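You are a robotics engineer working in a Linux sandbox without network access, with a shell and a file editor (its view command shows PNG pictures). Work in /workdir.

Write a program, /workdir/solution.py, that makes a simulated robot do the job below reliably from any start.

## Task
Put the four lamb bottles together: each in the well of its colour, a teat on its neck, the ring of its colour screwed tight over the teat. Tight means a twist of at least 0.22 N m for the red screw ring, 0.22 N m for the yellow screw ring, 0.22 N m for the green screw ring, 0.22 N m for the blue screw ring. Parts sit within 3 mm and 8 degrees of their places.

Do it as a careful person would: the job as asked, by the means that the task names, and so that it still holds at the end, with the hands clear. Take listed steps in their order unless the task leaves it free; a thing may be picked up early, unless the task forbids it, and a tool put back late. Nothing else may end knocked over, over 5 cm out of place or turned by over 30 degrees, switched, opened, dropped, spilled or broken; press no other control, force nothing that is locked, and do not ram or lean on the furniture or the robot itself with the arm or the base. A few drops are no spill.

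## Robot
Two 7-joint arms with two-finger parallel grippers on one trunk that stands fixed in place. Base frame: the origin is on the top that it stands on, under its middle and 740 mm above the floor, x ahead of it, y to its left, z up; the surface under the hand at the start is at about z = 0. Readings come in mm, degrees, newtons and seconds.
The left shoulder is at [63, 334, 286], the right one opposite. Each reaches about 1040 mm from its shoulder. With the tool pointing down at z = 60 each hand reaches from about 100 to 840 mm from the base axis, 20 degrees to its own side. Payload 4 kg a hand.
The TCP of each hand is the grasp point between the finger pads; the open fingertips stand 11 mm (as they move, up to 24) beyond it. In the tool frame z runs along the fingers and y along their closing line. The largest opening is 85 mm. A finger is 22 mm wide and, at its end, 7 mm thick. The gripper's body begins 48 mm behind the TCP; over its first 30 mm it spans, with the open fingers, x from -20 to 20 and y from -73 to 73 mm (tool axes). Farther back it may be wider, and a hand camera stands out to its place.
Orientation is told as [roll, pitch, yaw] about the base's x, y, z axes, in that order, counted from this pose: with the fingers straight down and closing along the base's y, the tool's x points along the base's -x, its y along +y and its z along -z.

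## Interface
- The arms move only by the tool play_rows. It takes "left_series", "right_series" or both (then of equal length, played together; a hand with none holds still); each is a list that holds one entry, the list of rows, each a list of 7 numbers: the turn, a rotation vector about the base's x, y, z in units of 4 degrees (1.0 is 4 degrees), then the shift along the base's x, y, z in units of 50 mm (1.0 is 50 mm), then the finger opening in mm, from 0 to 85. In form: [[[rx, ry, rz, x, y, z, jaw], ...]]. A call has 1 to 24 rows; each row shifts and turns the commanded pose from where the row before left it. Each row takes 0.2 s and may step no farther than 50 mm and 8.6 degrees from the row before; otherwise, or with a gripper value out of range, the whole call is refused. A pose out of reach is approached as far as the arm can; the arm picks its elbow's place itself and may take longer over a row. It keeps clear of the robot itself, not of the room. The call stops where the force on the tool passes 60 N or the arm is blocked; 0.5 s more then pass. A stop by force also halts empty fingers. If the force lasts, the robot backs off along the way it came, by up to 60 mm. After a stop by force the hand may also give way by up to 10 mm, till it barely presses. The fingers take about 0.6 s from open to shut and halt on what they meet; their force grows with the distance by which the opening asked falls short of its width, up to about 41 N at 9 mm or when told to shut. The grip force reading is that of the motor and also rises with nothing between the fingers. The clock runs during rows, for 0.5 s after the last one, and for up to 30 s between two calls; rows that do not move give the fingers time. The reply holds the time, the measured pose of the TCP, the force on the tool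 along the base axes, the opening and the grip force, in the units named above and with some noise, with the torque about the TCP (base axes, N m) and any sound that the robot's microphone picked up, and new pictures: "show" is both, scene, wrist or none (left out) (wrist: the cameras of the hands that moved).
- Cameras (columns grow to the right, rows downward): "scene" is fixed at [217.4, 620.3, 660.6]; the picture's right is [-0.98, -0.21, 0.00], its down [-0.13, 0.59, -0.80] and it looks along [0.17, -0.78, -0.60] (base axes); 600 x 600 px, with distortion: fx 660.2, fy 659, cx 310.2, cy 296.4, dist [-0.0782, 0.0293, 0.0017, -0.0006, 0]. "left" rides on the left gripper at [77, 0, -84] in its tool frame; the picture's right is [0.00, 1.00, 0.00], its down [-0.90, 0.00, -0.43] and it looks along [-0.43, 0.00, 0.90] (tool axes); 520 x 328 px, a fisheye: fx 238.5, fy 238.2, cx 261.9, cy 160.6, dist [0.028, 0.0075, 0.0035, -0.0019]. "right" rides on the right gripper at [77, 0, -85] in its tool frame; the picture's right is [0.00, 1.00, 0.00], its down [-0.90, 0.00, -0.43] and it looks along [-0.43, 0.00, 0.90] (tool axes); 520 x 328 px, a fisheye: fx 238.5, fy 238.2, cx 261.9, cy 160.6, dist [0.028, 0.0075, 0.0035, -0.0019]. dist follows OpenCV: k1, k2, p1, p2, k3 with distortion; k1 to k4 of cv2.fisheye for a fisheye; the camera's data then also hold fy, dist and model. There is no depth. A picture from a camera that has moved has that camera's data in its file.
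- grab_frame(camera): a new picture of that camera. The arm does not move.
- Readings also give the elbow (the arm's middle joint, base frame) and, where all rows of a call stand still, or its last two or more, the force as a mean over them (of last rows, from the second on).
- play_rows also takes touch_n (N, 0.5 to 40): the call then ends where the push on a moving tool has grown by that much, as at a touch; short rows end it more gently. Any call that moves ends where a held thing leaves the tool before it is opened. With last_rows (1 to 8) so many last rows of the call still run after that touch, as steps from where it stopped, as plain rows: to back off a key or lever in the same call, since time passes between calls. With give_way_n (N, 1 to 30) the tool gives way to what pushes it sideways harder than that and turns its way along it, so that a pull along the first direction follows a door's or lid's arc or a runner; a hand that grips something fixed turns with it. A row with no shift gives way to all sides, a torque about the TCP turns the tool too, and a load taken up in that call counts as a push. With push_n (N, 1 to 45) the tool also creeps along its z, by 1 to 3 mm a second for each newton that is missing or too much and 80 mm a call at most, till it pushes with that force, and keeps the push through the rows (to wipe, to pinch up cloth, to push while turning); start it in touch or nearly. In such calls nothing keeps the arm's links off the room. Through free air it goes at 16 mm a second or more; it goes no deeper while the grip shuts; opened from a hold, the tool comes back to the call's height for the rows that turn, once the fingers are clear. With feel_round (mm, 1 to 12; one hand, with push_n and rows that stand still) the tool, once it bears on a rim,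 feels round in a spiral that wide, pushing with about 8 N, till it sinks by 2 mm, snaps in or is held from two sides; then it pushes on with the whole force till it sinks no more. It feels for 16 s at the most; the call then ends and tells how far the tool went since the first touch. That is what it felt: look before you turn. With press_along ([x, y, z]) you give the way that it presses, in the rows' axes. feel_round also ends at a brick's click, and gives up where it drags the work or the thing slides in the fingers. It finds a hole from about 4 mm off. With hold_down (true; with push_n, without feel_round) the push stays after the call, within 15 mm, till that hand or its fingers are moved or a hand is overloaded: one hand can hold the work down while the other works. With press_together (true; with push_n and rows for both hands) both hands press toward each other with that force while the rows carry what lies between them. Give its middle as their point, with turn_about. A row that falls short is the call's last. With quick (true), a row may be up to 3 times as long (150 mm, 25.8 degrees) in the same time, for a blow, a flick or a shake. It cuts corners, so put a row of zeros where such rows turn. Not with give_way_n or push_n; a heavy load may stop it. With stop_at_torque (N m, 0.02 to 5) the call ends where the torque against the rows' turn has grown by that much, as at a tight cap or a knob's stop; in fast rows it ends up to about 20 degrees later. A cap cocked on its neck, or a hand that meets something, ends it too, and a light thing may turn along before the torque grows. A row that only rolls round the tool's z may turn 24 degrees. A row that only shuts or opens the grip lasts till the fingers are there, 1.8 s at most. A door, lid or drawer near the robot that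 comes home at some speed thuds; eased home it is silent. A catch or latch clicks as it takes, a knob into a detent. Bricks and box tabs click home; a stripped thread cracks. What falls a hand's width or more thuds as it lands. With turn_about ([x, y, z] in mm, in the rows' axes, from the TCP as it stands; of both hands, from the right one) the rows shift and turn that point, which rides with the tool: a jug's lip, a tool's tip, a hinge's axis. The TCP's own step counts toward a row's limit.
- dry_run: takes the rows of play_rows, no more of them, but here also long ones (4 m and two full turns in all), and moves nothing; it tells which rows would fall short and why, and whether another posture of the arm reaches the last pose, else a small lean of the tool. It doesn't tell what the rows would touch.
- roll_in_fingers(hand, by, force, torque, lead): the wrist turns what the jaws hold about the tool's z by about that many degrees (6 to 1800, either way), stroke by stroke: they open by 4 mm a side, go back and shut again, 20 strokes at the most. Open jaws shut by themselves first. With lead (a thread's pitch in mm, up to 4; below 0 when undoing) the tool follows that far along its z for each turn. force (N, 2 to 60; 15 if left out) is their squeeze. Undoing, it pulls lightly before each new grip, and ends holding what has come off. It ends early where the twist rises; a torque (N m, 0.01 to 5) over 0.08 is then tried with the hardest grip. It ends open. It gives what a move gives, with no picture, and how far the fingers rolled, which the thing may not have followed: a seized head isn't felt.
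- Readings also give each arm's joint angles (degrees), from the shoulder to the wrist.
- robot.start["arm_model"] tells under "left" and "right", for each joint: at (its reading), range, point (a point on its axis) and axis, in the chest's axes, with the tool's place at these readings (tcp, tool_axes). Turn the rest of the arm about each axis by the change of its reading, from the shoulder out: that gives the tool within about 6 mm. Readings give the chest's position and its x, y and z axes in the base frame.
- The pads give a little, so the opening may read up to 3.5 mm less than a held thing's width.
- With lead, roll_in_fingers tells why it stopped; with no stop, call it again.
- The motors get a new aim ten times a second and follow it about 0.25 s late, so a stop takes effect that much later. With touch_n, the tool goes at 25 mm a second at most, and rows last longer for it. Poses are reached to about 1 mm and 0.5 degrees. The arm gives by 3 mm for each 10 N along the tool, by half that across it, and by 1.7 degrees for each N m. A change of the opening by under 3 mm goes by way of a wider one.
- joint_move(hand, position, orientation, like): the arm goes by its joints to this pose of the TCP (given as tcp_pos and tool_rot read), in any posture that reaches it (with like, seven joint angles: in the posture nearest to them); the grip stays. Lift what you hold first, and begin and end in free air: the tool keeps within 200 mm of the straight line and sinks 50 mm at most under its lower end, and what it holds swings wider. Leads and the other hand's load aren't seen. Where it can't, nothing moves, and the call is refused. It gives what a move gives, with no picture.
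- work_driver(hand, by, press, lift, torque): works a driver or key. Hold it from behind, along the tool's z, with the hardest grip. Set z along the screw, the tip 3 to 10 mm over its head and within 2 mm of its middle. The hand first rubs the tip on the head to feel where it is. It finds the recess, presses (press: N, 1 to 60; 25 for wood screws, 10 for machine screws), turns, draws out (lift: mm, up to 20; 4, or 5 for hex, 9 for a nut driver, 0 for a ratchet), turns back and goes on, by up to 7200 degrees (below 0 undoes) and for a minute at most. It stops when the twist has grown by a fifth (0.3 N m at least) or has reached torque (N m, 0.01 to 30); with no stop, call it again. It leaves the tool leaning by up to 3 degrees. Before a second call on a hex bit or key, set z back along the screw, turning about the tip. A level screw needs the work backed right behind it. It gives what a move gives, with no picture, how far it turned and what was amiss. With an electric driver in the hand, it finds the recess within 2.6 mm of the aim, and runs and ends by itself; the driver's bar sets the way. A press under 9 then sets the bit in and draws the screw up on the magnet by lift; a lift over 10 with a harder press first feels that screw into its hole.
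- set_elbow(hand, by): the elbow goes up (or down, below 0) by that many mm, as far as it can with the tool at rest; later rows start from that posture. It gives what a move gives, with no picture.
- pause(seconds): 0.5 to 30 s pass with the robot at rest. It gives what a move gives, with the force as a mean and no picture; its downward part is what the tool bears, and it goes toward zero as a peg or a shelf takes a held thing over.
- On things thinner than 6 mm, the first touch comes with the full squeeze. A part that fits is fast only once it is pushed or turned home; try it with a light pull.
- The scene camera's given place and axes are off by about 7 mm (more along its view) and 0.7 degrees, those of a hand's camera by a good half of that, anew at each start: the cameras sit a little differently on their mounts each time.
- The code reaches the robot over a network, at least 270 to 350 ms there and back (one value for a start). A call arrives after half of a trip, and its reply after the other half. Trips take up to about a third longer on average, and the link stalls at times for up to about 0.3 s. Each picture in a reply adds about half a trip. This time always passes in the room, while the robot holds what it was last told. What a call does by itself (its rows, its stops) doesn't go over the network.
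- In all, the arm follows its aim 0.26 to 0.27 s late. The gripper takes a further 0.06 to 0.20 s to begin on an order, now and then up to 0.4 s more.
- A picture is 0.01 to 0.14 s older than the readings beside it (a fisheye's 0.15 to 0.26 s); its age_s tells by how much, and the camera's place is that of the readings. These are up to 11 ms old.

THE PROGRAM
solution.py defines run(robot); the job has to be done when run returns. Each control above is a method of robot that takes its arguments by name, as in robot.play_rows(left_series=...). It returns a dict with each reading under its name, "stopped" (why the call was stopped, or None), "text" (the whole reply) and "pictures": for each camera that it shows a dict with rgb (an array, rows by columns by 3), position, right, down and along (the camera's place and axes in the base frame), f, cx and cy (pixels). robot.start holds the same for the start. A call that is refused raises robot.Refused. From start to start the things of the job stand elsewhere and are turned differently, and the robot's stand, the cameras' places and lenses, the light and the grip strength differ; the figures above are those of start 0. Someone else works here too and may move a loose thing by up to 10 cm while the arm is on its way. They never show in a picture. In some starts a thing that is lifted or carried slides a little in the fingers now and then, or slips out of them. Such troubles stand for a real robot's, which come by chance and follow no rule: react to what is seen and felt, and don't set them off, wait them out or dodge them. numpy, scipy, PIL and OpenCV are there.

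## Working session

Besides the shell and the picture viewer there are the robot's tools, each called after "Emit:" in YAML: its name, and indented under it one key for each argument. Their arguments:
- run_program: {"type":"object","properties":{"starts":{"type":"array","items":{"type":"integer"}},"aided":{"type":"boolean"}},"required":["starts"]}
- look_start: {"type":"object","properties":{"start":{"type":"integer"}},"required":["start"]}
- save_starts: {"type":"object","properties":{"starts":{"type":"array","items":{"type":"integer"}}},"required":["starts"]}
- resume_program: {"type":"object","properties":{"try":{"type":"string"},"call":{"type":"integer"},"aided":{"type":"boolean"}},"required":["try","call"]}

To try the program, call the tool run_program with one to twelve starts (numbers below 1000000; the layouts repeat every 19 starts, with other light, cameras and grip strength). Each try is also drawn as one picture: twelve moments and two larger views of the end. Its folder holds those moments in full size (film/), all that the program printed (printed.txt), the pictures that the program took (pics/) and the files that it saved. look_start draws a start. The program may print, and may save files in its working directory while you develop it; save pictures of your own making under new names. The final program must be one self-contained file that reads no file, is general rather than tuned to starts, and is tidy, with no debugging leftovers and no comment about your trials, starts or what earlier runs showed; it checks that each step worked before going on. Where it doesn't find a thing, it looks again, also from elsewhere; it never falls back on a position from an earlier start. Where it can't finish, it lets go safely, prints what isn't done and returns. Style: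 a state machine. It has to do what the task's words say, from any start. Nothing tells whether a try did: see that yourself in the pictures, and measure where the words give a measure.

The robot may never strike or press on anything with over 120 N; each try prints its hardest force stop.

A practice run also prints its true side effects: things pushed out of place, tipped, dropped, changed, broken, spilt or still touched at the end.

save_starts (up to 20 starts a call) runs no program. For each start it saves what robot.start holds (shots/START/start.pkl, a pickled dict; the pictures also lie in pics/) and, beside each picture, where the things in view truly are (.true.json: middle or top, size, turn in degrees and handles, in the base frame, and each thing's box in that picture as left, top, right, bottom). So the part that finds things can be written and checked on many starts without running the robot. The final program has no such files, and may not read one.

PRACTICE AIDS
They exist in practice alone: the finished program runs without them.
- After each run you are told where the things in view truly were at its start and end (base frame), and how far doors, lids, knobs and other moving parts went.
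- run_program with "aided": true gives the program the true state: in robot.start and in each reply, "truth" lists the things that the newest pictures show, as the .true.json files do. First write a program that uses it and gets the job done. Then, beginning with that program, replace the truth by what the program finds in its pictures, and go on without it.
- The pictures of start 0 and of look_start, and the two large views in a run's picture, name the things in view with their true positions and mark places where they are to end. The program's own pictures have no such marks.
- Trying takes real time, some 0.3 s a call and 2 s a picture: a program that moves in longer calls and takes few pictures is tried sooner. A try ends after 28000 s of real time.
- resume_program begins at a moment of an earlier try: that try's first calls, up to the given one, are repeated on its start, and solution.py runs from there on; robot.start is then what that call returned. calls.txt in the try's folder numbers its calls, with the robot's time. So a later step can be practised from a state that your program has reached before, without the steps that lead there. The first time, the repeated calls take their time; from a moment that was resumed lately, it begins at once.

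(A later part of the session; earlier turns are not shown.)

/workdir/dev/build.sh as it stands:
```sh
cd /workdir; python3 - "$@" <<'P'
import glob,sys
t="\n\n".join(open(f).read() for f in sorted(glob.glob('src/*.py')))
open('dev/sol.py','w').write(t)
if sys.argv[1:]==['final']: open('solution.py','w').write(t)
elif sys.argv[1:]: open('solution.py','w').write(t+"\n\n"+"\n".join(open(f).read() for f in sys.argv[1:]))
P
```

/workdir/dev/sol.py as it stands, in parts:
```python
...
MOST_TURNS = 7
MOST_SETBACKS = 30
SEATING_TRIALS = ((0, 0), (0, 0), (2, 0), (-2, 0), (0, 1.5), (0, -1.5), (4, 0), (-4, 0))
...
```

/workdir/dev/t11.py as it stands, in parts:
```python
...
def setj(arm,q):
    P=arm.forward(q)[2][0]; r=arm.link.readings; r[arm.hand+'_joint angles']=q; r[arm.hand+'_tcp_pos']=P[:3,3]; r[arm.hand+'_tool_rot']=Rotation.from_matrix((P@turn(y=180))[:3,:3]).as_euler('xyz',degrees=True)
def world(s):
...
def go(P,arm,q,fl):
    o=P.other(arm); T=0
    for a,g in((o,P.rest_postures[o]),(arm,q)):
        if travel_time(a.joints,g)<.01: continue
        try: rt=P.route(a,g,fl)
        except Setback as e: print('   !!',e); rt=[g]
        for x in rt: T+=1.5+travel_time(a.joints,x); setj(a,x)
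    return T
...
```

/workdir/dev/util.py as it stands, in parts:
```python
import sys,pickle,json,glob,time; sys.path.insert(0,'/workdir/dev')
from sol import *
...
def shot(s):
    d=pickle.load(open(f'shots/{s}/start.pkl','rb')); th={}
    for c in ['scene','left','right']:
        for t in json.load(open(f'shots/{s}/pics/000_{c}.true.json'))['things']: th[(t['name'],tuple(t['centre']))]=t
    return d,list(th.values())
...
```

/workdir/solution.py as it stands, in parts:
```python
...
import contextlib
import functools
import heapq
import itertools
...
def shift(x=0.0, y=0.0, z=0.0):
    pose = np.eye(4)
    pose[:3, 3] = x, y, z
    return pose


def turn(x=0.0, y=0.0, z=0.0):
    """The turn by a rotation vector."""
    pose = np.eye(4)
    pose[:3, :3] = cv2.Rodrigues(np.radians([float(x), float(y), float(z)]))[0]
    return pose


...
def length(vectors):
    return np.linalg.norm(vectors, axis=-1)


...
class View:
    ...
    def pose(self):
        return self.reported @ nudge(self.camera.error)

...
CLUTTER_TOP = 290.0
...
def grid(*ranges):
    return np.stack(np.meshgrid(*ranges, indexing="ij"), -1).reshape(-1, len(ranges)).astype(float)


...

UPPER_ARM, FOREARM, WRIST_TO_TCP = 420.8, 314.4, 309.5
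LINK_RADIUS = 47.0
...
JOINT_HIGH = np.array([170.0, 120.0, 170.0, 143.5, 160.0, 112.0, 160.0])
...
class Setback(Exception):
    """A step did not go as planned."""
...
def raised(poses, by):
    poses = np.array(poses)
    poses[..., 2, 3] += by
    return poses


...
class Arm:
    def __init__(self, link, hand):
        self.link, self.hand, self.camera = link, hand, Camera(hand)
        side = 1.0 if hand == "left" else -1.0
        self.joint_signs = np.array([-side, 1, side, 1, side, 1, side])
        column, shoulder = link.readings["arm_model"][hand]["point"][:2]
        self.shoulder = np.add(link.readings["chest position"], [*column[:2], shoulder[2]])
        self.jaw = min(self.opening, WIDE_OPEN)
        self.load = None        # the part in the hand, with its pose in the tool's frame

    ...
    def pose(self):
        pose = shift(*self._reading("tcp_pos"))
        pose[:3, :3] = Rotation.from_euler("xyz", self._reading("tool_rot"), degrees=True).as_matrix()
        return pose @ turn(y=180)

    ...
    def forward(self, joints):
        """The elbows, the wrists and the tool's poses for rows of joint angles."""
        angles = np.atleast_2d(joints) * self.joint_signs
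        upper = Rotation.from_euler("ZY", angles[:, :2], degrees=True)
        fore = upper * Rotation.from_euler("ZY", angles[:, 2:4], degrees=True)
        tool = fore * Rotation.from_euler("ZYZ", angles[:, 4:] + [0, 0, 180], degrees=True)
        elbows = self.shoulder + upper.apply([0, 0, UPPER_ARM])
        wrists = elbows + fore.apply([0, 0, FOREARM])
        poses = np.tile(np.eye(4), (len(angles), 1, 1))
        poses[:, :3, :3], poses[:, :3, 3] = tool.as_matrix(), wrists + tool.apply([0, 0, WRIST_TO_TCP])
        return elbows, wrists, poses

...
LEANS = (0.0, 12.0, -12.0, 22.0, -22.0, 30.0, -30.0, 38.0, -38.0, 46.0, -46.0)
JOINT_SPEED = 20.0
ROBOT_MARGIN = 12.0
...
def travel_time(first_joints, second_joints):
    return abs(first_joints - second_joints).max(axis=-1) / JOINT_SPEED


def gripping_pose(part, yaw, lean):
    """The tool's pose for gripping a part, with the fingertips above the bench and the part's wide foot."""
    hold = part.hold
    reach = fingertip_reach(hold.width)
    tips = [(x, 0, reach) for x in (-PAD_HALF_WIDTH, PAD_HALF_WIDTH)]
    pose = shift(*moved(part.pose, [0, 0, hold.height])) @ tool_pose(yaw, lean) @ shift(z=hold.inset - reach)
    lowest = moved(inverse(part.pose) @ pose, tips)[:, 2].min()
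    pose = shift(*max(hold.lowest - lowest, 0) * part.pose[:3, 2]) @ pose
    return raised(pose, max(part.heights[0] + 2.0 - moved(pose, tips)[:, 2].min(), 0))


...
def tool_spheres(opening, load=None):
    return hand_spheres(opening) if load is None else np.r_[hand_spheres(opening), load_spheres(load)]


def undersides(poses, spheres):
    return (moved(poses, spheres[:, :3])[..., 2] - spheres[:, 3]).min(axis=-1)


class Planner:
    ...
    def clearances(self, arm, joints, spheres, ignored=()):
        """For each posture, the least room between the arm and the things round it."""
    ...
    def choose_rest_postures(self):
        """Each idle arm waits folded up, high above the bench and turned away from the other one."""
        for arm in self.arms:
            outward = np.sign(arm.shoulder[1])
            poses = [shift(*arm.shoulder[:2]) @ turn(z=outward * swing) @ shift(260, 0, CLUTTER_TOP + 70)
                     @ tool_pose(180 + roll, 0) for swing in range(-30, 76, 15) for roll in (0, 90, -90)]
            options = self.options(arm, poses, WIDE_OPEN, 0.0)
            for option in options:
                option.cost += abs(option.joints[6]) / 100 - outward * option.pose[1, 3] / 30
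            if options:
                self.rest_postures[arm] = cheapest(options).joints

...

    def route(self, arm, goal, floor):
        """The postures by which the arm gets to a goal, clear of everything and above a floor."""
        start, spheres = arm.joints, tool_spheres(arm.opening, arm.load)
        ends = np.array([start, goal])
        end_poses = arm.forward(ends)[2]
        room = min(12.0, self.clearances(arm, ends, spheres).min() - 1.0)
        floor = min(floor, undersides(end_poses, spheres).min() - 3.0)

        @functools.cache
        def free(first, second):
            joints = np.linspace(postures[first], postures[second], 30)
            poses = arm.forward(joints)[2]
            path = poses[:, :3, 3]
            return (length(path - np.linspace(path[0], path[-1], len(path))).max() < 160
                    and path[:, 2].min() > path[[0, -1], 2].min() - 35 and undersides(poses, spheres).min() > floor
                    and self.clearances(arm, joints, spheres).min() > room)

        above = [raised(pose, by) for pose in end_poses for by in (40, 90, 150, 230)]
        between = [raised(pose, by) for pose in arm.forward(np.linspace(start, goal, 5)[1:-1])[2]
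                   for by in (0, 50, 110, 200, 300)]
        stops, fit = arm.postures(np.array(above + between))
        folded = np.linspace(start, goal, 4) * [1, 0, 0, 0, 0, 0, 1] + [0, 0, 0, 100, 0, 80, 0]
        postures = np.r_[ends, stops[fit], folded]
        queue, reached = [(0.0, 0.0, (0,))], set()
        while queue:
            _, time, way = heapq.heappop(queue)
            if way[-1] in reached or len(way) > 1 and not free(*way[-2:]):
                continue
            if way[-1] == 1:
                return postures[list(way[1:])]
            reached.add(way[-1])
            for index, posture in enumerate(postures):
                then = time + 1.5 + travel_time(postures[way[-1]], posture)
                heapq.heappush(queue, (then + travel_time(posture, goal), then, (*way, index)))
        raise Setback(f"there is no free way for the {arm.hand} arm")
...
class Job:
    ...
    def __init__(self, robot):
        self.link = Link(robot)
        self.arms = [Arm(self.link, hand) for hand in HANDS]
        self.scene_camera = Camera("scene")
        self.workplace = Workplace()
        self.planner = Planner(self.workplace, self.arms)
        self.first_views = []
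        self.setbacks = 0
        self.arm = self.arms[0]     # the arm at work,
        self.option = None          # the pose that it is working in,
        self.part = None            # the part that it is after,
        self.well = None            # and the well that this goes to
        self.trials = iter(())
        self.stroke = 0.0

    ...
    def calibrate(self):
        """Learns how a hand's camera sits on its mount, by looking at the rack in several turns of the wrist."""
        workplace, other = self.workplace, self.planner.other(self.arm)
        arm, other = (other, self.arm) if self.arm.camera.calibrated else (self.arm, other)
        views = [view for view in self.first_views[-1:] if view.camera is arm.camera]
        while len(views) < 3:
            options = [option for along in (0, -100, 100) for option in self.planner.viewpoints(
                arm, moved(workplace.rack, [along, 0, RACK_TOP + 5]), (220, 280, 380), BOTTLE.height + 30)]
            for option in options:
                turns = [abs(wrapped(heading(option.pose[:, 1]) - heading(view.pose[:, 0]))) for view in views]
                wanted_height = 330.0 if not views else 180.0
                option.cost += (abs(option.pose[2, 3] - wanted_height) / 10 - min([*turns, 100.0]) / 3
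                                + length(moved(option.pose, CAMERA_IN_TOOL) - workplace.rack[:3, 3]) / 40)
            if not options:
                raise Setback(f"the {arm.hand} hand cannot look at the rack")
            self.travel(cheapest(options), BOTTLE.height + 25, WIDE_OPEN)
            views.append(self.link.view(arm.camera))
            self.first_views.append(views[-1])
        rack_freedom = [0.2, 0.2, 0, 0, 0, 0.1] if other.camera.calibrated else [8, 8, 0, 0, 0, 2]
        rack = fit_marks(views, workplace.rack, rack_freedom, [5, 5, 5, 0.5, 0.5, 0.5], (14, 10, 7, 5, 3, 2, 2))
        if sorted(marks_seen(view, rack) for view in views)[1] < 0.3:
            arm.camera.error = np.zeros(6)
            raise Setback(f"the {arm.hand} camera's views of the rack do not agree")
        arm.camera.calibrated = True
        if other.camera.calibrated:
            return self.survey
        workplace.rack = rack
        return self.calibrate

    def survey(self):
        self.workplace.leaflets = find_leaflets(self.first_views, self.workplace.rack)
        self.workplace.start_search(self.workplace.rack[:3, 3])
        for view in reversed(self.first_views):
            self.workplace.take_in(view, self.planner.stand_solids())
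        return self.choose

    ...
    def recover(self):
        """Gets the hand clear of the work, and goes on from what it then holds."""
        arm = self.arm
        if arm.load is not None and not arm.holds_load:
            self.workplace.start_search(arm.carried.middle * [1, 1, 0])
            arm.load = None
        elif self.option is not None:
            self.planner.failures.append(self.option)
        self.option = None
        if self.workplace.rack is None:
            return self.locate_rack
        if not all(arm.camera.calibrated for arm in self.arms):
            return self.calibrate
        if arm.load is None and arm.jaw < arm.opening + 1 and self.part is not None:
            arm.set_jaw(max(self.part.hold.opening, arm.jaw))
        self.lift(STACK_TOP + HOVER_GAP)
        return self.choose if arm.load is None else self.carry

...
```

```bash
cd /workdir && cat > dev/ed.py <<'E'
S='/workdir/src/'
import glob
def path(p): return glob.glob(S+p+'*')[0] if not p.startswith('/') else p
def sub(p,a,b):
    p=path(p); t=open(p).read(); assert t.count(a)==1,(p,a,t.count(a)); open(p,'w').write(t.replace(a,b))
def between(p,a,b,new):
    p=path(p); t=open(p).read(); i=t.index(a); j=t.index(b,i+1) if b else len(t); open(p,'w').write(t[:i]+new+t[j:])
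E
python3 - <<'E'
import sys; sys.path.insert(0,'/workdir/dev')
from ed import *
sub('50','upper.apply([0, 0, UPPER_ARM])','upper.apply([0, self.side * ELBOW_OFFSET, UPPER_ARM])')
sub('50','fore.apply([0, 0, FOREARM])','fore.apply([0, -self.side * ELBOW_OFFSET, FOREARM])')
sub('50','UPPER_ARM, FOREARM, WRIST_TO_TCP = 420.8, 314.4, 309.5','UPPER_ARM, FOREARM, WRIST_TO_TCP, ELBOW_OFFSET = 420.8, 314.4, 309.5, 12.4')
sub('50','        side = 1.0 if','        self.side = side = 1.0 if')
sub('60','            outward = np.sign(arm.shoulder[1])\n','')
sub('60','turn(z=outward * swing)','turn(z=arm.side * swing)')
sub('60','- outward * option','- arm.side * option')
between('60','        above = [raised','        queue, reached','''        above, fit = arm.postures(np.array([raised(pose, by) for pose in end_poses for by in (40, 90, 150, 230)]))
        direct = np.linspace(start, goal, 5)
        lifted = [direct - [0, by, 0, 0, 0, -by, 0] for by in (7, 16, 28)]
        folded = direct * [1, 0, 0, 0, 0, 0, 1] + [0, 0, 0, 100, 0, 80, 0]
        postures = np.concatenate([ends, above[fit], *np.minimum(lifted, JOINT_HIGH), folded])
''')
sub('70','''        self.setbacks = 0
''','''        self.setbacks = 0
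        self.fallback = self.locate_rack    # the state to go on from after a setback
''')
sub('70','''        workplace, other = self.workplace, self.planner.other(self.arm)
''','''        self.fallback = self.calibrate
        workplace, other = self.workplace, self.planner.other(self.arm)
''')
sub('70','''    def survey(self):
''','''    def survey(self):
        self.fallback = self.choose
''')
between('70','        if self.workplace.rack is None:\n            return self.locate_rack','        if arm.load is None and arm.jaw','')
sub('70','return self.choose if arm.load is None else self.carry','return self.fallback if arm.load is None else self.carry')
E
sed -i "s/except Setback as e: print('   !!',e); rt=\[g\]/except Setback as e:\n            sp=tool_spheres(a.opening,a.load); J=np.linspace(a.joints,g,12); po=a.forward(J)[2]; print('   !!',e,a.joints,g,a.load and a.load.name,'\\\\n',np.c_[po[:,:3,3],undersides(po,sp),P.clearances(a,J,sp)].T.round()); rt=[g]/" dev/t11.py
sh dev/build.sh dev/trace.py; sed -i 's/^MOST_SETBACKS = 30/MOST_SETBACKS = 3/' solution.py; OMP_NUM_THREADS=1 python3 dev/t11.py 11 15 17; cat > dev/t12.py <<'E'
from t11 import *
for s in range(19):
    W,P,arms=world(s); d,th=shot(s); out=[]
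    for a in arms:
        q=np.array(d[a.hand+'_joint angles']); setj(a,q); e=length(a.pose[:3,3]-d[a.hand+'_tcp_pos'])
        try: n=len(P.route(a,P.rest_postures[a],CLUTTER_TOP))
        except Setback: n='FAIL'
        out+=[q.round().astype(int),'%.1f'%e,n]
    print(s,*out)
E
python3 dev/t12.py
```

```text
   !! there is no free way for the left arm [74.08 58.99 -0.   43.52  0.   77.49 75.92] [73.3  33.59 -0.   68.89  0.   77.53 91.7 ] rubber teat 
 [[ 243.  241.  239.  237.  235.  233.  230.  227.  225.  222.  218.  215.]
 [-312. -303. -294. -284. -273. -262. -251. -239. -226. -214. -201. -187.]
 [ 125.  139.  153.  167.  180.  193.  205.  217.  228.  239.  249.  259.]
 [  66.   81.   95.  108.  122.  134.  147.  158.  170.  180.  191.  200.]
 [  12.    6.    3.    2.    1.    2.    4.    8.   13.   20.   28.   38.]]
11 cpu 4 move 151 [-75.  -0.] [-75.  -0.] bL:7 bL:5 bL:9 bR:20 tR:2 tR:3 tL:15 tL:3 rL:6 [L 240] rL:7 [L 240] rL(12):16 [L 240]
   !! there is no free way for the left arm [-75.    -7.18   0.   103.37  -0.    83.81  -0.  ] [ 76.9   66.21  -0.    34.92  -8.74  87.17 -45.83] None 
 [[ 127.  210.  303.  394.  476.  536.  566.  560.  513.  428.  308.  161.]
 [ 581.  595.  581.  537.  461.  358.  234.   99.  -35. -157. -253. -313.]
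 [ 360.  361.  356.  346.  330.  309.  283.  253.  218.  179.  137.   92.]
 [ 337.  338.  333.  322.  306.  285.  259.  228.  194.  155.  113.   68.]
 [  47.   48.   43.   32.   16.   56.   54.   53.   18.   79.   -0.   13.]]
15 cpu 3 move 157 [-75.  -0.] [-75.  -0.] bR:6 bR:5 bR:6 bR(12):22 tR:4 tR:8 tR(-12):23 tL(-12):28 rL:5 [L 240] rL:9 [L 240] rL:11 [L 240] rR:18 [R 240]
   !! there is no free way for the left arm [79.72 22.04 -0.   98.26  2.27 37.77 -5.24] [76.01 51.26 -0.   42.36 -5.73 65.08 15.43] yellow bottle 
 [[ 164.  170.  175.  180.  186.  190.  195.  199.  204.  208.  211.  215.]
 [-205. -228. -251. -273. -293. -313. -332. -350. -366. -382. -396. -409.]
 [ 230.  234.  237.  240.  242.  243.  244.  245.  245.  245.  244.  242.]
 [ 140.  144.  147.  149.  151.  153.  154.  155.  155.  154.  153.  152.]
 [  45.   33.   18.    6.   -2.   -5.   -5.   -1.    5.   13.   21.   29.]]
17 cpu 4 move 205 [-75.   0.] [-75.  -0.] bR:7 bL:10 bR:25 bL(22):37 tR:11 tR:3 tR:8 tR:12 rR:6 [R 240] rR:12 [R(-22) 180] rR(-12):16 [L 180] rR(-22):31 [R 240]
0 [ 39  29  -1  57   1  94 140] 1.2 2 [   7   18   44   83  -12   85 -143] 1.2 1
1 [  7  22 -31  86  11  76 141] 1.1 1 [-41  36 -83  88  35  87 138] 0.5 2
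2 [ 45  33   6  51  -3  96 140] 1.1 2 [ -22   25   21   84   -9   72 -136] 1.8 1
3 [ 41  31   0  55   0  95 139] 1.3 2 [108 -37  73  98  35  93 144] 1.2 1
4 [ 14  20 -23  79   8  82 143] 0.5 1 [-50  42 -92  98  42  86 134] 1.2 2
5 [ 42  34  -3  49   2  97 136] 2.0 2 [ -12   16   28   94   -8   72 -138] 1.9 1
6 [ 34  45 -11  44   8  92 139] 2.0 2 [  -1   23   44   78  -16   85 -136] 1.1 1
7 [ -5  18 -38  94  11  72 145] 1.6 1 [-40  37 -82  89  36  86 137] 1.9 2
8 [ 32  25  -7  63   3  91 142] 1.4 2 [116 -43  80  98  42  90 142] 0.9 1
9 [ 25  11 -16  87   3  82 139] 1.1 1 [120 -29  74  97  28  91 133] 1.3 1
10 [ 30  42 -13  49   8  90 141] 1.2 2 [-81   6  10  99  -1  76 -89] 1.4 1
11 [ 20  23 -20  76   8  82 141] 1.2 2 [  43   27   69   93  -26   78 -151] 1.5 2
12 [ 44  32   6  53  -3  96 140] 0.8 2 [ -21   16   25   80   -7   85 -134] 1.3 1
13 [ 20  22 -19  72   7  86 142] 1.2 2 [-38  38 -82  90  37  85 136] 2.2 2
14 [  13   13   43   85   -9   86 -150] 1.4 1 [ 50  24   2  70  -1  86 131] 1.5 1
15 [ 46  36   4  46  -2  99 136] 1.4 2 [   0    8   33   98   -4   76 -146] 1.1 1
16 [ 52  38  11  61  -7  82 138] 1.1 2 [ -21   21   20   86   -8   74 -138] 1.2 1
17 [ 35  32 -12  53   7  95 135] 1.7 2 [  12   10   45   93   -7   80 -146] 1.3 1
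18 [ 51  38   9  58  -6  84 137] 1.1 2 [  -2   13   35   92   -8   78 -142] 1.3 1
```

```bash
cd /workdir && python3 - <<'E'
import sys; sys.path.insert(0,'/workdir/dev')
from ed import *
between('60','    def route(self',None,'''    def route(self, arm, goal, floor):
        """The postures by which the arm gets to a goal, clear of everything and above a floor."""
        spheres, ends = tool_spheres(arm.opening, arm.load), np.array([arm.joints, goal])
        end_poses = arm.forward(ends)[2]
        floor = min(floor, undersides(end_poses, spheres).min() - 3.0)

        def room_between(first, second):
            joints = np.linspace(first, second, int(abs(first - second).max() / 4) + 12)
            poses = arm.forward(joints)[2]
            path = poses[:, :3, 3]
            plain = (length(path - np.linspace(path[0], path[-1], len(path))).max() < 160
                     and path[:, 2].min() > path[[0, -1], 2].min() - 35 and undersides(poses, spheres).min() > floor)
            return self.clearances(arm, joints, spheres).min() if plain else -np.inf

        direct = np.linspace(*ends, 5)
        lifted = [np.minimum(direct - [0, by, 0, 0, 0, -by, 0], JOINT_HIGH) for by in (7, 16, 28)]
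        folded = direct * [1, 0, 0, 0, 0, 0, 1] + [0, 0, 0, 100, 0, 80, 0]
        room_at_ends = self.clearances(arm, ends, spheres).min() - 1.0
        for room, aside in ((12.0, [0]), (0.0, [0, -70, 70])):
            nearby, fit = arm.postures(np.array([shift(*by) @ pose for pose in end_poses
                                                 for by in grid(aside, aside, (15, 45, 90, 150, 230))]))
            way = quickest_way(np.concatenate([ends, nearby[fit], *lifted, folded]), room_between,
                               min(room, room_at_ends))
            if way is not None:
                return way
        raise Setback(f"there is no free way for the {arm.hand} arm")
''')
sub('60','''def gripping_pose''','''def quickest_way(postures, room_between, least_room):
    """The postures that lead from the first one to the second, each leg with enough room; or None."""
    queue, reached = [(0.0, 0.0, (0,))], set()
    while queue:
        _, time, way = heapq.heappop(queue)
        if way[-1] in reached or len(way) > 1 and room_between(*postures[list(way[-2:])]) < least_room:
            continue
        if way[-1] == 1:
            return postures[list(way[1:])]
        reached.add(way[-1])
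        for index, posture in enumerate(postures):
            then = time + STOP_TIME + travel_time(postures[way[-1]], posture)
            heapq.heappush(queue, (then + travel_time(posture, postures[1]), then, (*way, index)))
    return None


def gripping_pose''')
sub('60','JOINT_SPEED = 20.0','JOINT_SPEED, STOP_TIME = 20.0, 1.5')
sub('00','import functools\n','')
E
sh dev/build.sh dev/trace.py; sed -i 's/^MOST_SETBACKS = 30/MOST_SETBACKS = 3/' solution.py; OMP_NUM_THREADS=1 python3 dev/t11.py 11 15 17
```

```text
11 cpu 4 move 151 [-75.  -0.] [-75.  -0.] bL:7 bL:5 bL:9 bR:20 tR:2 tR:3 tL:15 tL:3 rL:6 [L 240] rL:7 [L 240] rL(12):16 [L 240]
15 cpu 4 move 160 [-75.  -0.] [-75.  -0.] bR:6 bR:5 bR:6 bR(12):22 tR:4 tR:8 tR(-12):23 tL(-12):28 rL:5 [L 240] rL:9 [L 240] rL:11 [L 240] rR:18 [R 240]
17 cpu 4 move 204 [-75.   0.] [-75.  -0.] bR:7 bL:10 bR:25 bL(22):37 tR:11 tR:3 tR:8 tR:12 rR:6 [R 240] rR:12 [R(-22) 180] rR(-12):16 [L 180] rR(-22):31 [R 240]
```

Emit:
run_program:
  starts: [4]
  aided: true

```text
start 4: the program ran to its end; ended at 306 s after 141 calls; force stops 0; side effects: none; picture: runs/008_start4/film.png
truly, at the start (base frame, mm): red bottle middle [139.0, 73.0, 64.0], turned -101.0 degrees; rubber teat middle [410.0, -141.0, 27.0], turned 150.0 degrees; yellow bottle middle [327.0, 210.0, 64.0], turned -136.0 degrees; rubber teat middle [291.0, -332.0, 27.0], turned -73.0 degrees; green bottle middle [519.0, 217.0, 64.0], turned 94.0 degrees; rubber teat middle [107.0, -37.0, 27.0], turned -158.0 degrees; blue bottle middle [439.0, 58.0, 64.0], turned 131.0 degrees; rubber teat middle [126.0, -426.0, 27.0], turned -76.0 degrees; red screw ring middle [255.0, -506.0, 9.0], turned 80.0 degrees; yellow screw ring middle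 [355.0, -45.0, 9.0], turned -99.0 degrees; green screw ring middle [381.0, -362.0, 9.0], turned -159.0 degrees; blue screw ring middle [410.0, -279.0, 9.0], turned -156.0 degrees; bottle leaflet middle [579.0, -208.0, 133.0], turned -88.0 degrees; scrap tray middle [370.0, 410.0, 15.0], turned -90.0 degrees
truly, at the end (base frame, mm): red bottle middle [264.0, 28.0, 74.0], turned -90.0 degrees; rubber teat middle [266.0, -149.0, 159.0], turned 150.0 degrees; yellow bottle middle [265.0, -61.0, 74.0], turned 180.0 degrees; rubber teat middle [265.0, -237.0, 159.0], turned -94.0 degrees; green bottle middle [265.0, -149.0, 74.0], turned 90.0 degrees; rubber teat middle [255.0, 157.0, 11.0], turned 121.0 degrees; blue bottle middle [266.0, -236.0, 74.0], turned 90.0 degrees; rubber teat middle [126.0, -426.0, 27.0], turned -76.0 degrees; red screw ring middle [255.0, -506.0, 9.0], turned 80.0 degrees; yellow screw ring middle [355.0, -45.0, 9.0], turned -99.0 degrees; green screw ring middle [381.0, -362.0, 9.0], turned -159.0 degrees; blue screw ring middle [410.0, -279.0, 9.0], turned -156.0 degrees; new cartridge middle [265.0, 525.0, 40.0], turned -90.0 degrees; clogged cartridge middle [400.0, 545.0, 40.0], turned -90.0 degrees
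approach: the rubber teat is not where it was seen
approach: the rubber teat is not where it was seen
approach: the rubber teat is not where it was seen
release: the rubber teat did not stay in its place
Not done at the red well: its teat is not in place, its ring is not in place.
Not done at the yellow well: its teat is not in place, its ring is not in place.
Not done at the green well: its ring is not in place.
Not done at the blue well: its ring is not in place.
sim 305 s, real 364 s, calls 142, setbacks 4
```

```bash
cd /workdir; cat > dev/tr.sh <<'E'
# usage: tr.sh RUN from to [width]
f=$(ls -d /workdir/runs/$(printf %03d $1)_*)/trace.txt
awk -v a=$2 -v b=$3 '/^   [0-9]+ /{n=$1} (n+0>=a && n+0<=b){print}' $f | grep -v "^   [0-9]* grab" | sed -E 's/ q \[[^]]*\]//; s/ +/ /g; s/\[ /[/g; s/ \]/]/g; s/play_ //; s/STATE //' | cut -c1-${4:-260}
E
sh dev/tr.sh 8 0 42 900; echo ...; sh dev/tr.sh 8 70 141
```

```text
raise_hands 
 1 r t 1.1 rt 0.9 [440.2 -318.5 310.3] [0.1 -0.1 0.] [-0.5 -0.5 -0.7] Mz 0.0 o 85.2 0.1 
locate_rack 
 5 joint r t 5.5 rt 1.9 [349.5 -438.6 327.1] [-19.4 -5.6 -60.] [0.1 0.5 0.] Mz 0.02 o 85.2 0.0 
 6 joint r t 11.6 rt 2.7 [126.5 -581.3 359.9] [0. 0.1 104.8] [0.1 -0.1 -0.1] Mz 0.01 o 85.2 0.0 
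 7 joint l t 14.9 rt 1.8 [269.6 -106.4 344.1] [0.2 0. 14.7] [-0.4 1.2 0.6] Mz 0.02 o 85.2 0.1 
calibrate 
 9 joint l t 21.7 rt 3.3 [245.8 26.1 186.7] [0.2 0. 119.9] [-0.2 -0.4 0.7] Mz -0.01 o 85.2 0.1 
 11 joint l t 29.0 rt 2.9 [239.2 -126.9 187.] [-0.1 0. -135.1] [0. -0.3 -0.4] Mz 0.01 o 85.2 0.1 
calibrate 
 13 joint l t 32.3 rt 1.4 [402.1 111.3 297.8] [-0.2 -0.4 -127.7] [0. -0.2 -0.3] Mz 0.02 o 85.2 0.0 
 14 joint l t 37.9 rt 2.4 [127.2 581.1 359.6] [0. 0. -104.9] [-0.1 -0.4 0.1] Mz 0.02 o 85.2 0.0 
 15 joint r t 43.5 rt 3.3 [265.5 -206.7 344.1] [0.2 -0.1 -90.2] [0.6 0.2 -0.2] Mz -0.02 o 85.2 0.1 
 17 joint r t 49.1 rt 3.6 [297.5 5.1 186.5] [-0.1 0.1 15.1] [-0.2 0.7 -0.3] Mz 0.02 o 85.2 0.1 
 19 joint r t 61.2 rt 8.0 [232.9 -95.8 187.] [0. -0.1 165.] [-0.2 0.2 -0.1] Mz 0.03 o 85.2 0.0 
survey 
 rack [265.5 -104.3] -89.70562449357305 [[-2.69, -2.6, 1.2, -0.5, 0.16, 0.06], [-1.91, 4.47, 5.52, -0.29, 0.14, -0.11]] [array([482.1, -209.2, -87.7]), array([549.5, 684.2, -89.])]
 loose yellow ring [356.1 -44.7 -0.] tilt 0 q 0.58; rubber teat [292.7 -331.3 -0.] tilt 0 q 0.84; rubber teat [108. -37.3 -0.] tilt 0 q 0.90; rubber teat [129. -426. -0.] tilt 0 q 0.86; yellow bottle [326. 211.3 0.] tilt 0 q 0.50; green bottle [519.4 218.4 0.] tilt 0 q 0.68; blue bottle [439.1 59.3 -0.] tilt 0 q 0.66; rubber teat [409.3 -139.4 -0.] tilt 0 q 0.88; blue ring [411.9 -277.8 -0.] tilt 0 q 0.67; green ring [380.4 -361.7 -0.] tilt 0 q 0.88; red ring [256.1 -506.6 -0.] tilt 0 q 0.53; red bottle [137.8 73.5 0.] tilt 0 q 0.57 97
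choose 
approach red bottle [137.8 73.5 0.] tilt 0 q 0.57
 21 r t 65.1 rt 2.1 [232.9 -95.8 187.] [0. -0.1 165.] [-0.3 0.4 0.8] Mz -0.01 o 76.1 0.0 
 22 joint r t 67.4 rt 1.5 [137.7 73.5 155.9] [0.1 0.1 168.8] [0.4 0.6 -1.] Mz 0.0 o 76.1 0.1 
grip red bottle [139. 72.5 0.] tilt 0 q 0.77
 24 r {'touch_n': 6.0} t 71.8 rt 2.7 [139. 72.2 89.2] [0.1 0. 169.3] [0.3 0.7 -0.2] Mz -0.03 o 76.1 0.1 
 25 r t 73.6 rt 1.6 [138.9 72.1 89.6] [0.1 0. 169.3] [-0.2 0.3 0.3] Mz 0.0 o 52.2 21.8 
 27 r t 76.3 rt 3.1 [139.1 72.6 232.7] [0.1 0. 169.3] [0.5 -0.2 -0.1] Mz 0.0 o 52.2 21.9 
 load [-0.4 0. 89.6] slant -0.0 foot [138.7 72.5 143.1]
carry 
 28 joint r t 78.8 rt 2.7 [265.6 27.7 243.3] [0. 0.1 -179.9] [0.2 0.3 -0.3] Mz 0.02 o 52.2 21.4 
seat 
 30 r {'touch_n': 4.0} t 84.3 rt 6.2 [264.8 27.6 145.7] [0.1 0.1 -179.3] [-0.8 0.3 -0.5] Mz 0.02 o 52.2 21.4 
 31 r {'touch_n': 8.0} t 88.6 rt 5.2 [265. 28. 99.8] [-0.1 -0.2 -179.9] [-1.3 -0.1 0.6] Mz -0.03 o 52.2 21.6 {'stopped': "stopped in row 16 (right hand): the force on the tool changed by as much as was asked; the commanded pose now lies on the row's line, as far along as the tool got", 'stopped in row 16 (right hand)': "the force on the tool changed by as much as was asked; the commanded pose now lies on the row's line, as far along as the tool got"}
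 load [-0.4 0. 89.6] slant -0.0 foot [264.3 28.2 10.2]
release 
 32 r t 90.2 rt 1.2 [265. 28.1 99.8] [0. -0.2 -179.9] [-0.6 -0.2 -0.7] Mz 0.0 o 74.0 0.0 
 33 r t 91.8 rt 2.0 [265.3 27.6 167.5] [-0.1 -0.1 -179.9] [-0.1 0. 0.8] Mz -0.01 o 74.0 0.1 
 seated red bottle [264.8 27.8 10.] tilt 0 q 0.60 off [-0.1 0.1 0.] share 0.85
choose 
approach yellow bottle [326. 211.3 0.] tilt 0 q 0.50
 35 r t 93.8 rt 1.6 [265. 27.5 166.8] [0. -0.2 -179.9] [-0.5 1.2 -0.5] Mz 0.02 o 76.2 0.1 
 36 joint r t 97.4 rt 3.7 [325.8 211.7 155.9] [-0.1 0. 133.6] [0.2 0.5 0.5] Mz 0.01 o 76.2 0.1 
grip yellow bottle [326.8 209.7 0.] tilt 0 q 0.67
 38 r {'touch_n': 6.0} t 101.8 rt 3.0 [327.1 209.1 88.7] [0.4 0. 134.2] [0.2 0.5 0.1] Mz -0.01 o 76.2 0.0 
 39 r t 103.6 rt 2.2 [326.5 208.8 89.3] [0.1 0. 134.2] [0.6 0.7 0.3] Mz 0.05 o 52.1 22.0 
 41 r t 106.2 rt 3.8 [326.5 209.5 232.8] [0.1 0. 134.2] [-0.1 1.1 -0.3] Mz 0.04 o 52.1 21.5 
 load [-0.7 0. 89.3] slant -0.0 foot [325.9 209.9 143.5]
carry 
 42 joint r t 109.7 rt 5.9 [265.2 -61.2 243.8] [-0.3 -0.1 90.3] [-0.1 -0.2 0.1] Mz 0.0 o 52.1 21.0 
seat 
...
 71 l t 176.8 rt 3.3 [518.6 218. 233.8] [-0.4 0.3 94.] [0.6 -0.4 -0.3] Mz 0.02 o 52.2 21.9 
 load [0.1 0. 90.] slant 0.2 foot [519.3 217.5 143.8]
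carry 
 72 joint l t 180.4 rt 5.3 [265.6 -148.5 243.5] [0. 0.1 90.5] [0. -0.8 -0.1] Mz -0.01 o 52.2 21.6 
seat 
 74 l {'touch_n': 4.0} t 185.8 rt 7.1 [265.7 -146.4 145.7] [0. 0.1 90.] [0.6 0. 0.] Mz -0.01 o 52.2 21.4 
 75 l {'touch_n': 8.0} t 189.6 rt 5.2 [265.3 -148.3 100.] [-0.2 0.2 90.6] [-0.5 0.8 6.] Mz 0.01 o 52.2 22.0 
 load [0.1 0. 90.] slant 0.2 foot [265.6 -148.7 10.]
release 
 76 l t 191.7 rt 1.8 [265.3 -148.1 100.1] [0. 0.1 90.5] [0.4 -0.1 0.2] Mz -0.04 o 73.9 0.0 
 77 l t 193.3 rt 1.1 [265.6 -148.7 163.8] [0. 0.2 90.5] [0.5 -0.4 0.2] Mz 0.01 o 73.9 0.1 
 seated green bottle [264.8 -148.8 10.] tilt 0 q 0.49 off [-0.9 -0.5 0.] share 0.77
choose 
approach rubber teat [410.9 -140.6 -0.] tilt 0 q 0.43
 79 l t 196.3 rt 2.4 [265.6 -148.7 163.3] [0. 0.1 90.5] [-0.3 0.1 0.1] Mz 0.0 o 38.3 0.1 
 80 joint l t 197.8 rt 2.0 [363.9 -130. 179.4] [0.2 -0.1 101.4] [0.5 -0.2 -0.2] Mz 0.03 o 38.3 0.0 
 81 joint l t 199.2 rt 1.5 [411.1 -140.3 91.3] [0.3 0.1 104.9] [-1. 1.1 1.4] Mz -0.02 o 38.3 0.1 
grip rubber teat [409.3 -140.9 -0.] tilt 0 q 0.79
 83 l {'touch_n': 6.0} t 202.3 rt 2.1 [409.4 -140.7 56.2] [-0.2 -0.2 104.9] [-0.1 0.1 0.3] Mz 0.0 o 38.3 0.1 
 84 l t 204.1 rt 2.0 [409.3 -140.6 56.2] [-0.2 -0.2 104.9] [-0.8 0.9 -0.8] Mz 0.03 o 12.2 21.5 
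 86 l t 206.2 rt 2.5 [408.5 -140.8 127.4] [-0.2 -0.2 104.9] [0.2 0.1 -0.4] Mz 0.02 o 12.2 21.5 
 load [0.3 0. 56.2] slant -0.2 foot [408.7 -140.9 71.2]
carry 
 87 joint l t 208.0 rt 3.2 [265.3 -148.3 258.4] [-0.2 -0.2 104.8] [0.3 0.4 -0.1] Mz 0.01 o 12.2 21.8 
seat 
 89 l {'touch_n': 4.0} t 211.9 rt 4.6 [265.4 -148. 199.5] [0.2 0.1 105.4] [0. 0.5 -0.4] Mz 0.02 o 12.2 22.4 
 90 l {'touch_n': 4.0} t 214.9 rt 3.5 [266. -149.3 187.9] [0.2 -0.5 104.8] [-0.1 1.1 3.8] Mz -0.02 o 12.2 21.7 
 load [0.3 0. 56.2] slant -0.2 foot [265.8 -149.2 131.7]
release 
 91 l t 216.7 rt 1.7 [266. -149.2 186.] [0.2 -0.5 104.8] [0.4 0.2 0.4] Mz 0.02 o 34.2 0.0 
 92 l t 217.9 rt 1.0 [265.5 -148.4 223.3] [0.2 -0.4 104.8] [-0.1 0.1 0.2] Mz -0.02 o 34.2 0.1 
 seated rubber teat [265.8 -147.8 132.] tilt 0 q 0.76 off [0. 0.5 0.] share 0.86
choose 
approach rubber teat [409.3 -140.9 -0.] tilt 0 q 0.79
 94 l t 220.7 rt 2.2 [265.6 -148.5 223.6] [0.2 -0.5 104.8] [0.4 -0.5 0.1] Mz -0.01 o 38.4 0.0 
 95 joint l t 222.1 rt 1.3 [326. -129.8 226.4] [0.2 -0.4 112.3] [0.3 0.5 -0.4] Mz -0.01 o 38.4 0.1 
 96 joint l t 223.7 rt 1.6 [409.4 -140.7 91.] [0. -0.3 120.] [0.3 -0.9 0.4] Mz 0.01 o 38.4 0.1 
 SETBACK the rubber teat is not where it was seen
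recover 
 98 l t 226.0 rt 1.2 [409.1 -140.8 91.5] [-0.1 -0.2 119.9] [0.4 0.1 -0.4] Mz 0.0 o 58.3 0.0 
 99 l t 228.0 rt 1.4 [410.1 -140.2 219.3] [-0.1 -0.1 119.9] [-0.5 0.3 -0.4] Mz 0.0 o 58.3 0.0 
choose 
approach rubber teat [294.3 -330.6 -0.] tilt 0 q 0.44
 100 l t 230.3 rt 1.7 [409.9 -140.4 219.5] [-0.1 -0.2 119.9] [0.8 -1. 0.2] Mz -0.02 o 38.1 0.0 
 101 joint l t 232.8 rt 2.5 [294.7 -330.4 91.] [0.2 0. 75.1] [-0.1 -0.1 -0.5] Mz -0.02 o 38.1 0.0 
 SETBACK the rubber teat is not where it was seen
recover 
 103 l t 235.0 rt 1.2 [294.8 -330.4 91.4] [0.2 0. 75.1] [0.1 -0.4 -0.4] Mz 0.0 o 38.1 0.0 
 104 l t 236.6 rt 1.6 [294.1 -330. 173.2] [0.2 0. 75.1] [-0.3 0.4 -0.6] Mz 0.05 o 38.1 0.1 
choose 
approach rubber teat [245.3 -381.9 -0.] tilt 0 q 0.87
 105 joint l t 239.6 rt 2.7 [246.4 -379.5 92.4] [0.3 12. 60.2] [0.3 0.4 0.2] Mz -0.01 o 38.1 0.1 
grip rubber teat [244.9 -381.4 -0.] tilt 0 q 0.75
 107 l {'touch_n': 6.0} t 242.6 rt 3.2 [246.3 -378.6 57.1] [-0.2 12. 59.7] [-0.1 -0.5 0.9] Mz 0.02 o 38.1 0.0 
 108 l t 244.4 rt 2.1 [246.2 -378.8 57.6] [-0.2 12. 59.7] [-0.9 -0.1 0.2] Mz -0.03 o 11.8 21.6 
 110 l t 246.5 rt 2.1 [246.5 -378.8 128.5] [-0.3 12. 59.7] [0.4 -0.1 -0.5] Mz 0.01 o 11.8 21.8 
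 load [-8.5 0. 57.1] slant 12.0 foot [245. -382. 70.9]
carry 
 111 joint l t 248.7 rt 3.1 [268.9 -233.8 259.8] [0.2 12.2 45.] [-1. 0.2 0.2] Mz -0.03 o 11.8 21.8 
seat 
 113 l {'touch_n': 4.0} t 252.6 rt 4.2 [268.2 -232.4 199.3] [0. 13.2 45.] [-0.2 0.5 -0.2] Mz 0.03 o 11.8 21.8 
 114 l {'touch_n': 4.0} t 255.4 rt 3.3 [268.4 -233.1 189.8] [0. 13.2 45.] [-0.6 0.4 0.2] Mz 0.01 o 11.8 22.2 {'stopped': "stopped in row 10 (left hand): the force on the tool changed by as much as was asked; the commanded pose now lies on the row's line, as fa
 load [-9.5 0. 56.2] slant 13.4 foot [265.9 -235.6 132.9]
release 
 115 l t 257.2 rt 1.6 [268.4 -233.1 189.8] [0. 13.2 45.] [-0.7 -0.2 0.] Mz 0.01 o 34.1 0.0 
 116 l t 258.4 rt 0.9 [267.9 -233.1 225.3] [-0.2 13.3 45.] [0.2 -0.5 0.9] Mz 0.02 o 34.1 0.0 
 seated rubber teat [265.4 -235.3 132.] tilt 0 q 0.60 off [-0.8 1. 0.] share 0.80
choose 
approach rubber teat [244.9 -381.4 -0.] tilt 0 q 0.75
 118 l t 261.1 rt 1.6 [268.2 -233. 225.3] [-0.2 13.3 45.] [0.2 -0.7 -0.3] Mz -0.01 o 38.1 0.0 
 119 joint l t 262.5 rt 2.4 [255.1 -246.1 269.3] [-0.3 12.8 47.3] [0. 0.7 0.2] Mz 0.0 o 38.1 0.0 
 120 joint l t 264.8 rt 3.1 [246.4 -378.7 91.7] [0.1 11.8 59.9] [-0.2 0.5 0.3] Mz 0.01 o 38.1 0.1 
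 SETBACK the rubber teat is not where it was seen
recover 
 122 l t 267.2 rt 1.4 [246.6 -378.6 92.3] [0. 11.9 59.9] [0. -0.1 0.3] Mz 0.01 o 58.2 0.0 
 123 l t 269.2 rt 1.4 [245.8 -378.3 220.3] [0. 11.8 59.9] [-0.2 0.1 -0.1] Mz 0.0 o 58.2 0.1 
choose 
approach rubber teat [108.3 -37.5 -0.] tilt 0 q 0.93
 124 l t 271.3 rt 1.9 [245.8 -378.4 220.5] [0.1 11.9 59.9] [0.3 0.5 0.5] Mz 0.02 o 37.7 0.1 
 125 joint l t 275.4 rt 3.0 [138.6 -144.7 179.5] [6.6 -7.2 115.2] [-0.1 0.1 -0.4] Mz 0.09 o 37.7 0.1 
 126 joint l t 277.5 rt 2.2 [110.1 -38.8 92.1] [-0.1 -11.9 135.1] [-0.8 0.6 -0.6] Mz 0.01 o 37.7 0.1 
grip rubber teat [107.7 -37.6 -0.] tilt 0 q 0.94
 128 l {'touch_n': 6.0} t 280.4 rt 2.0 [109.3 -40.5 58.7] [-0.2 -12. 135.1] [-0.4 -0.4 -0.2] Mz 0.02 o 37.7 0.0 
 129 l t 282.2 rt 2.9 [109.4 -40.6 58.7] [-0.2 -11.9 135.1] [-0.6 0.2 -0.5] Mz 0.01 o 12.2 21.7 
 131 l t 284.3 rt 2.2 [109.5 -40.4 129.3] [0. -12.2 135.1] [-0.4 0.2 0.1] Mz 0.0 o 12.2 21.9 
 load [8.1 0. 58.3] slant -11.9 foot [106.4 -37.3 70.6]
carry 
 132 joint l t 286.5 rt 2.5 [268.8 25.1 262.1] [0.1 -11.8 135.1] [0.4 0.7 0.9] Mz -0.02 o 12.2 21.6 
seat 
 134 l {'touch_n': 4.0} t 290.4 rt 5.0 [264.3 27.3 205.2] [-0.1 -4.3 134.9] [0.7 0.4 0.4] Mz 0.0 o 12.2 21.9 
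 135 l {'touch_n': 4.0} t 293.3 rt 3.7 [265.7 27.4 196.4] [-0.1 -4.2 134.9] [0.6 -1.4 0.4] Mz 0.04 o 12.2 21.9 {'stopped': "stopped in row 9 (left hand): the force on the tool changed by as much as was asked; the commanded pose now lies on the row's line, as f
 load [3.1 0. 64.3] slant -4.1 foot [264.6 28.6 132.1]
release 
 136 l t 294.9 rt 1.7 [265.7 27.4 196.3] [-0.1 -4.3 134.9] [-0.1 1.1 -0.3] Mz -0.02 o 33.9 0.1 {'heard': 'thud'}
 137 l t 296.1 rt 0.9 [265.3 27.9 223.6] [-0.1 -4.2 134.9] [0.5 -1. -0.2] Mz 0.01 o 33.9 0.1 
 SETBACK the rubber teat did not stay in its place
give_up 
 139 l t 298.2 rt 1.6 [265.3 27.9 223.6] [-0.1 -4.3 134.9] [-0.2 0.4 0.2] Mz 0.02 o 58.2 0.0 
finish 
 140 joint l t 300.7 rt 2.3 [342.7 210.2 304.3] [-0.1 -3.3 165.] [0.9 0.7 -0.3] Mz 0.0 o 58.2 0.1 
 141 joint l t 305.9 rt 5.8 [126.6 581.1 359.6] [0.1 -0.1 -104.8] [0.7 0.4 0.4] Mz 0.01 o 58.2 0.1 
```

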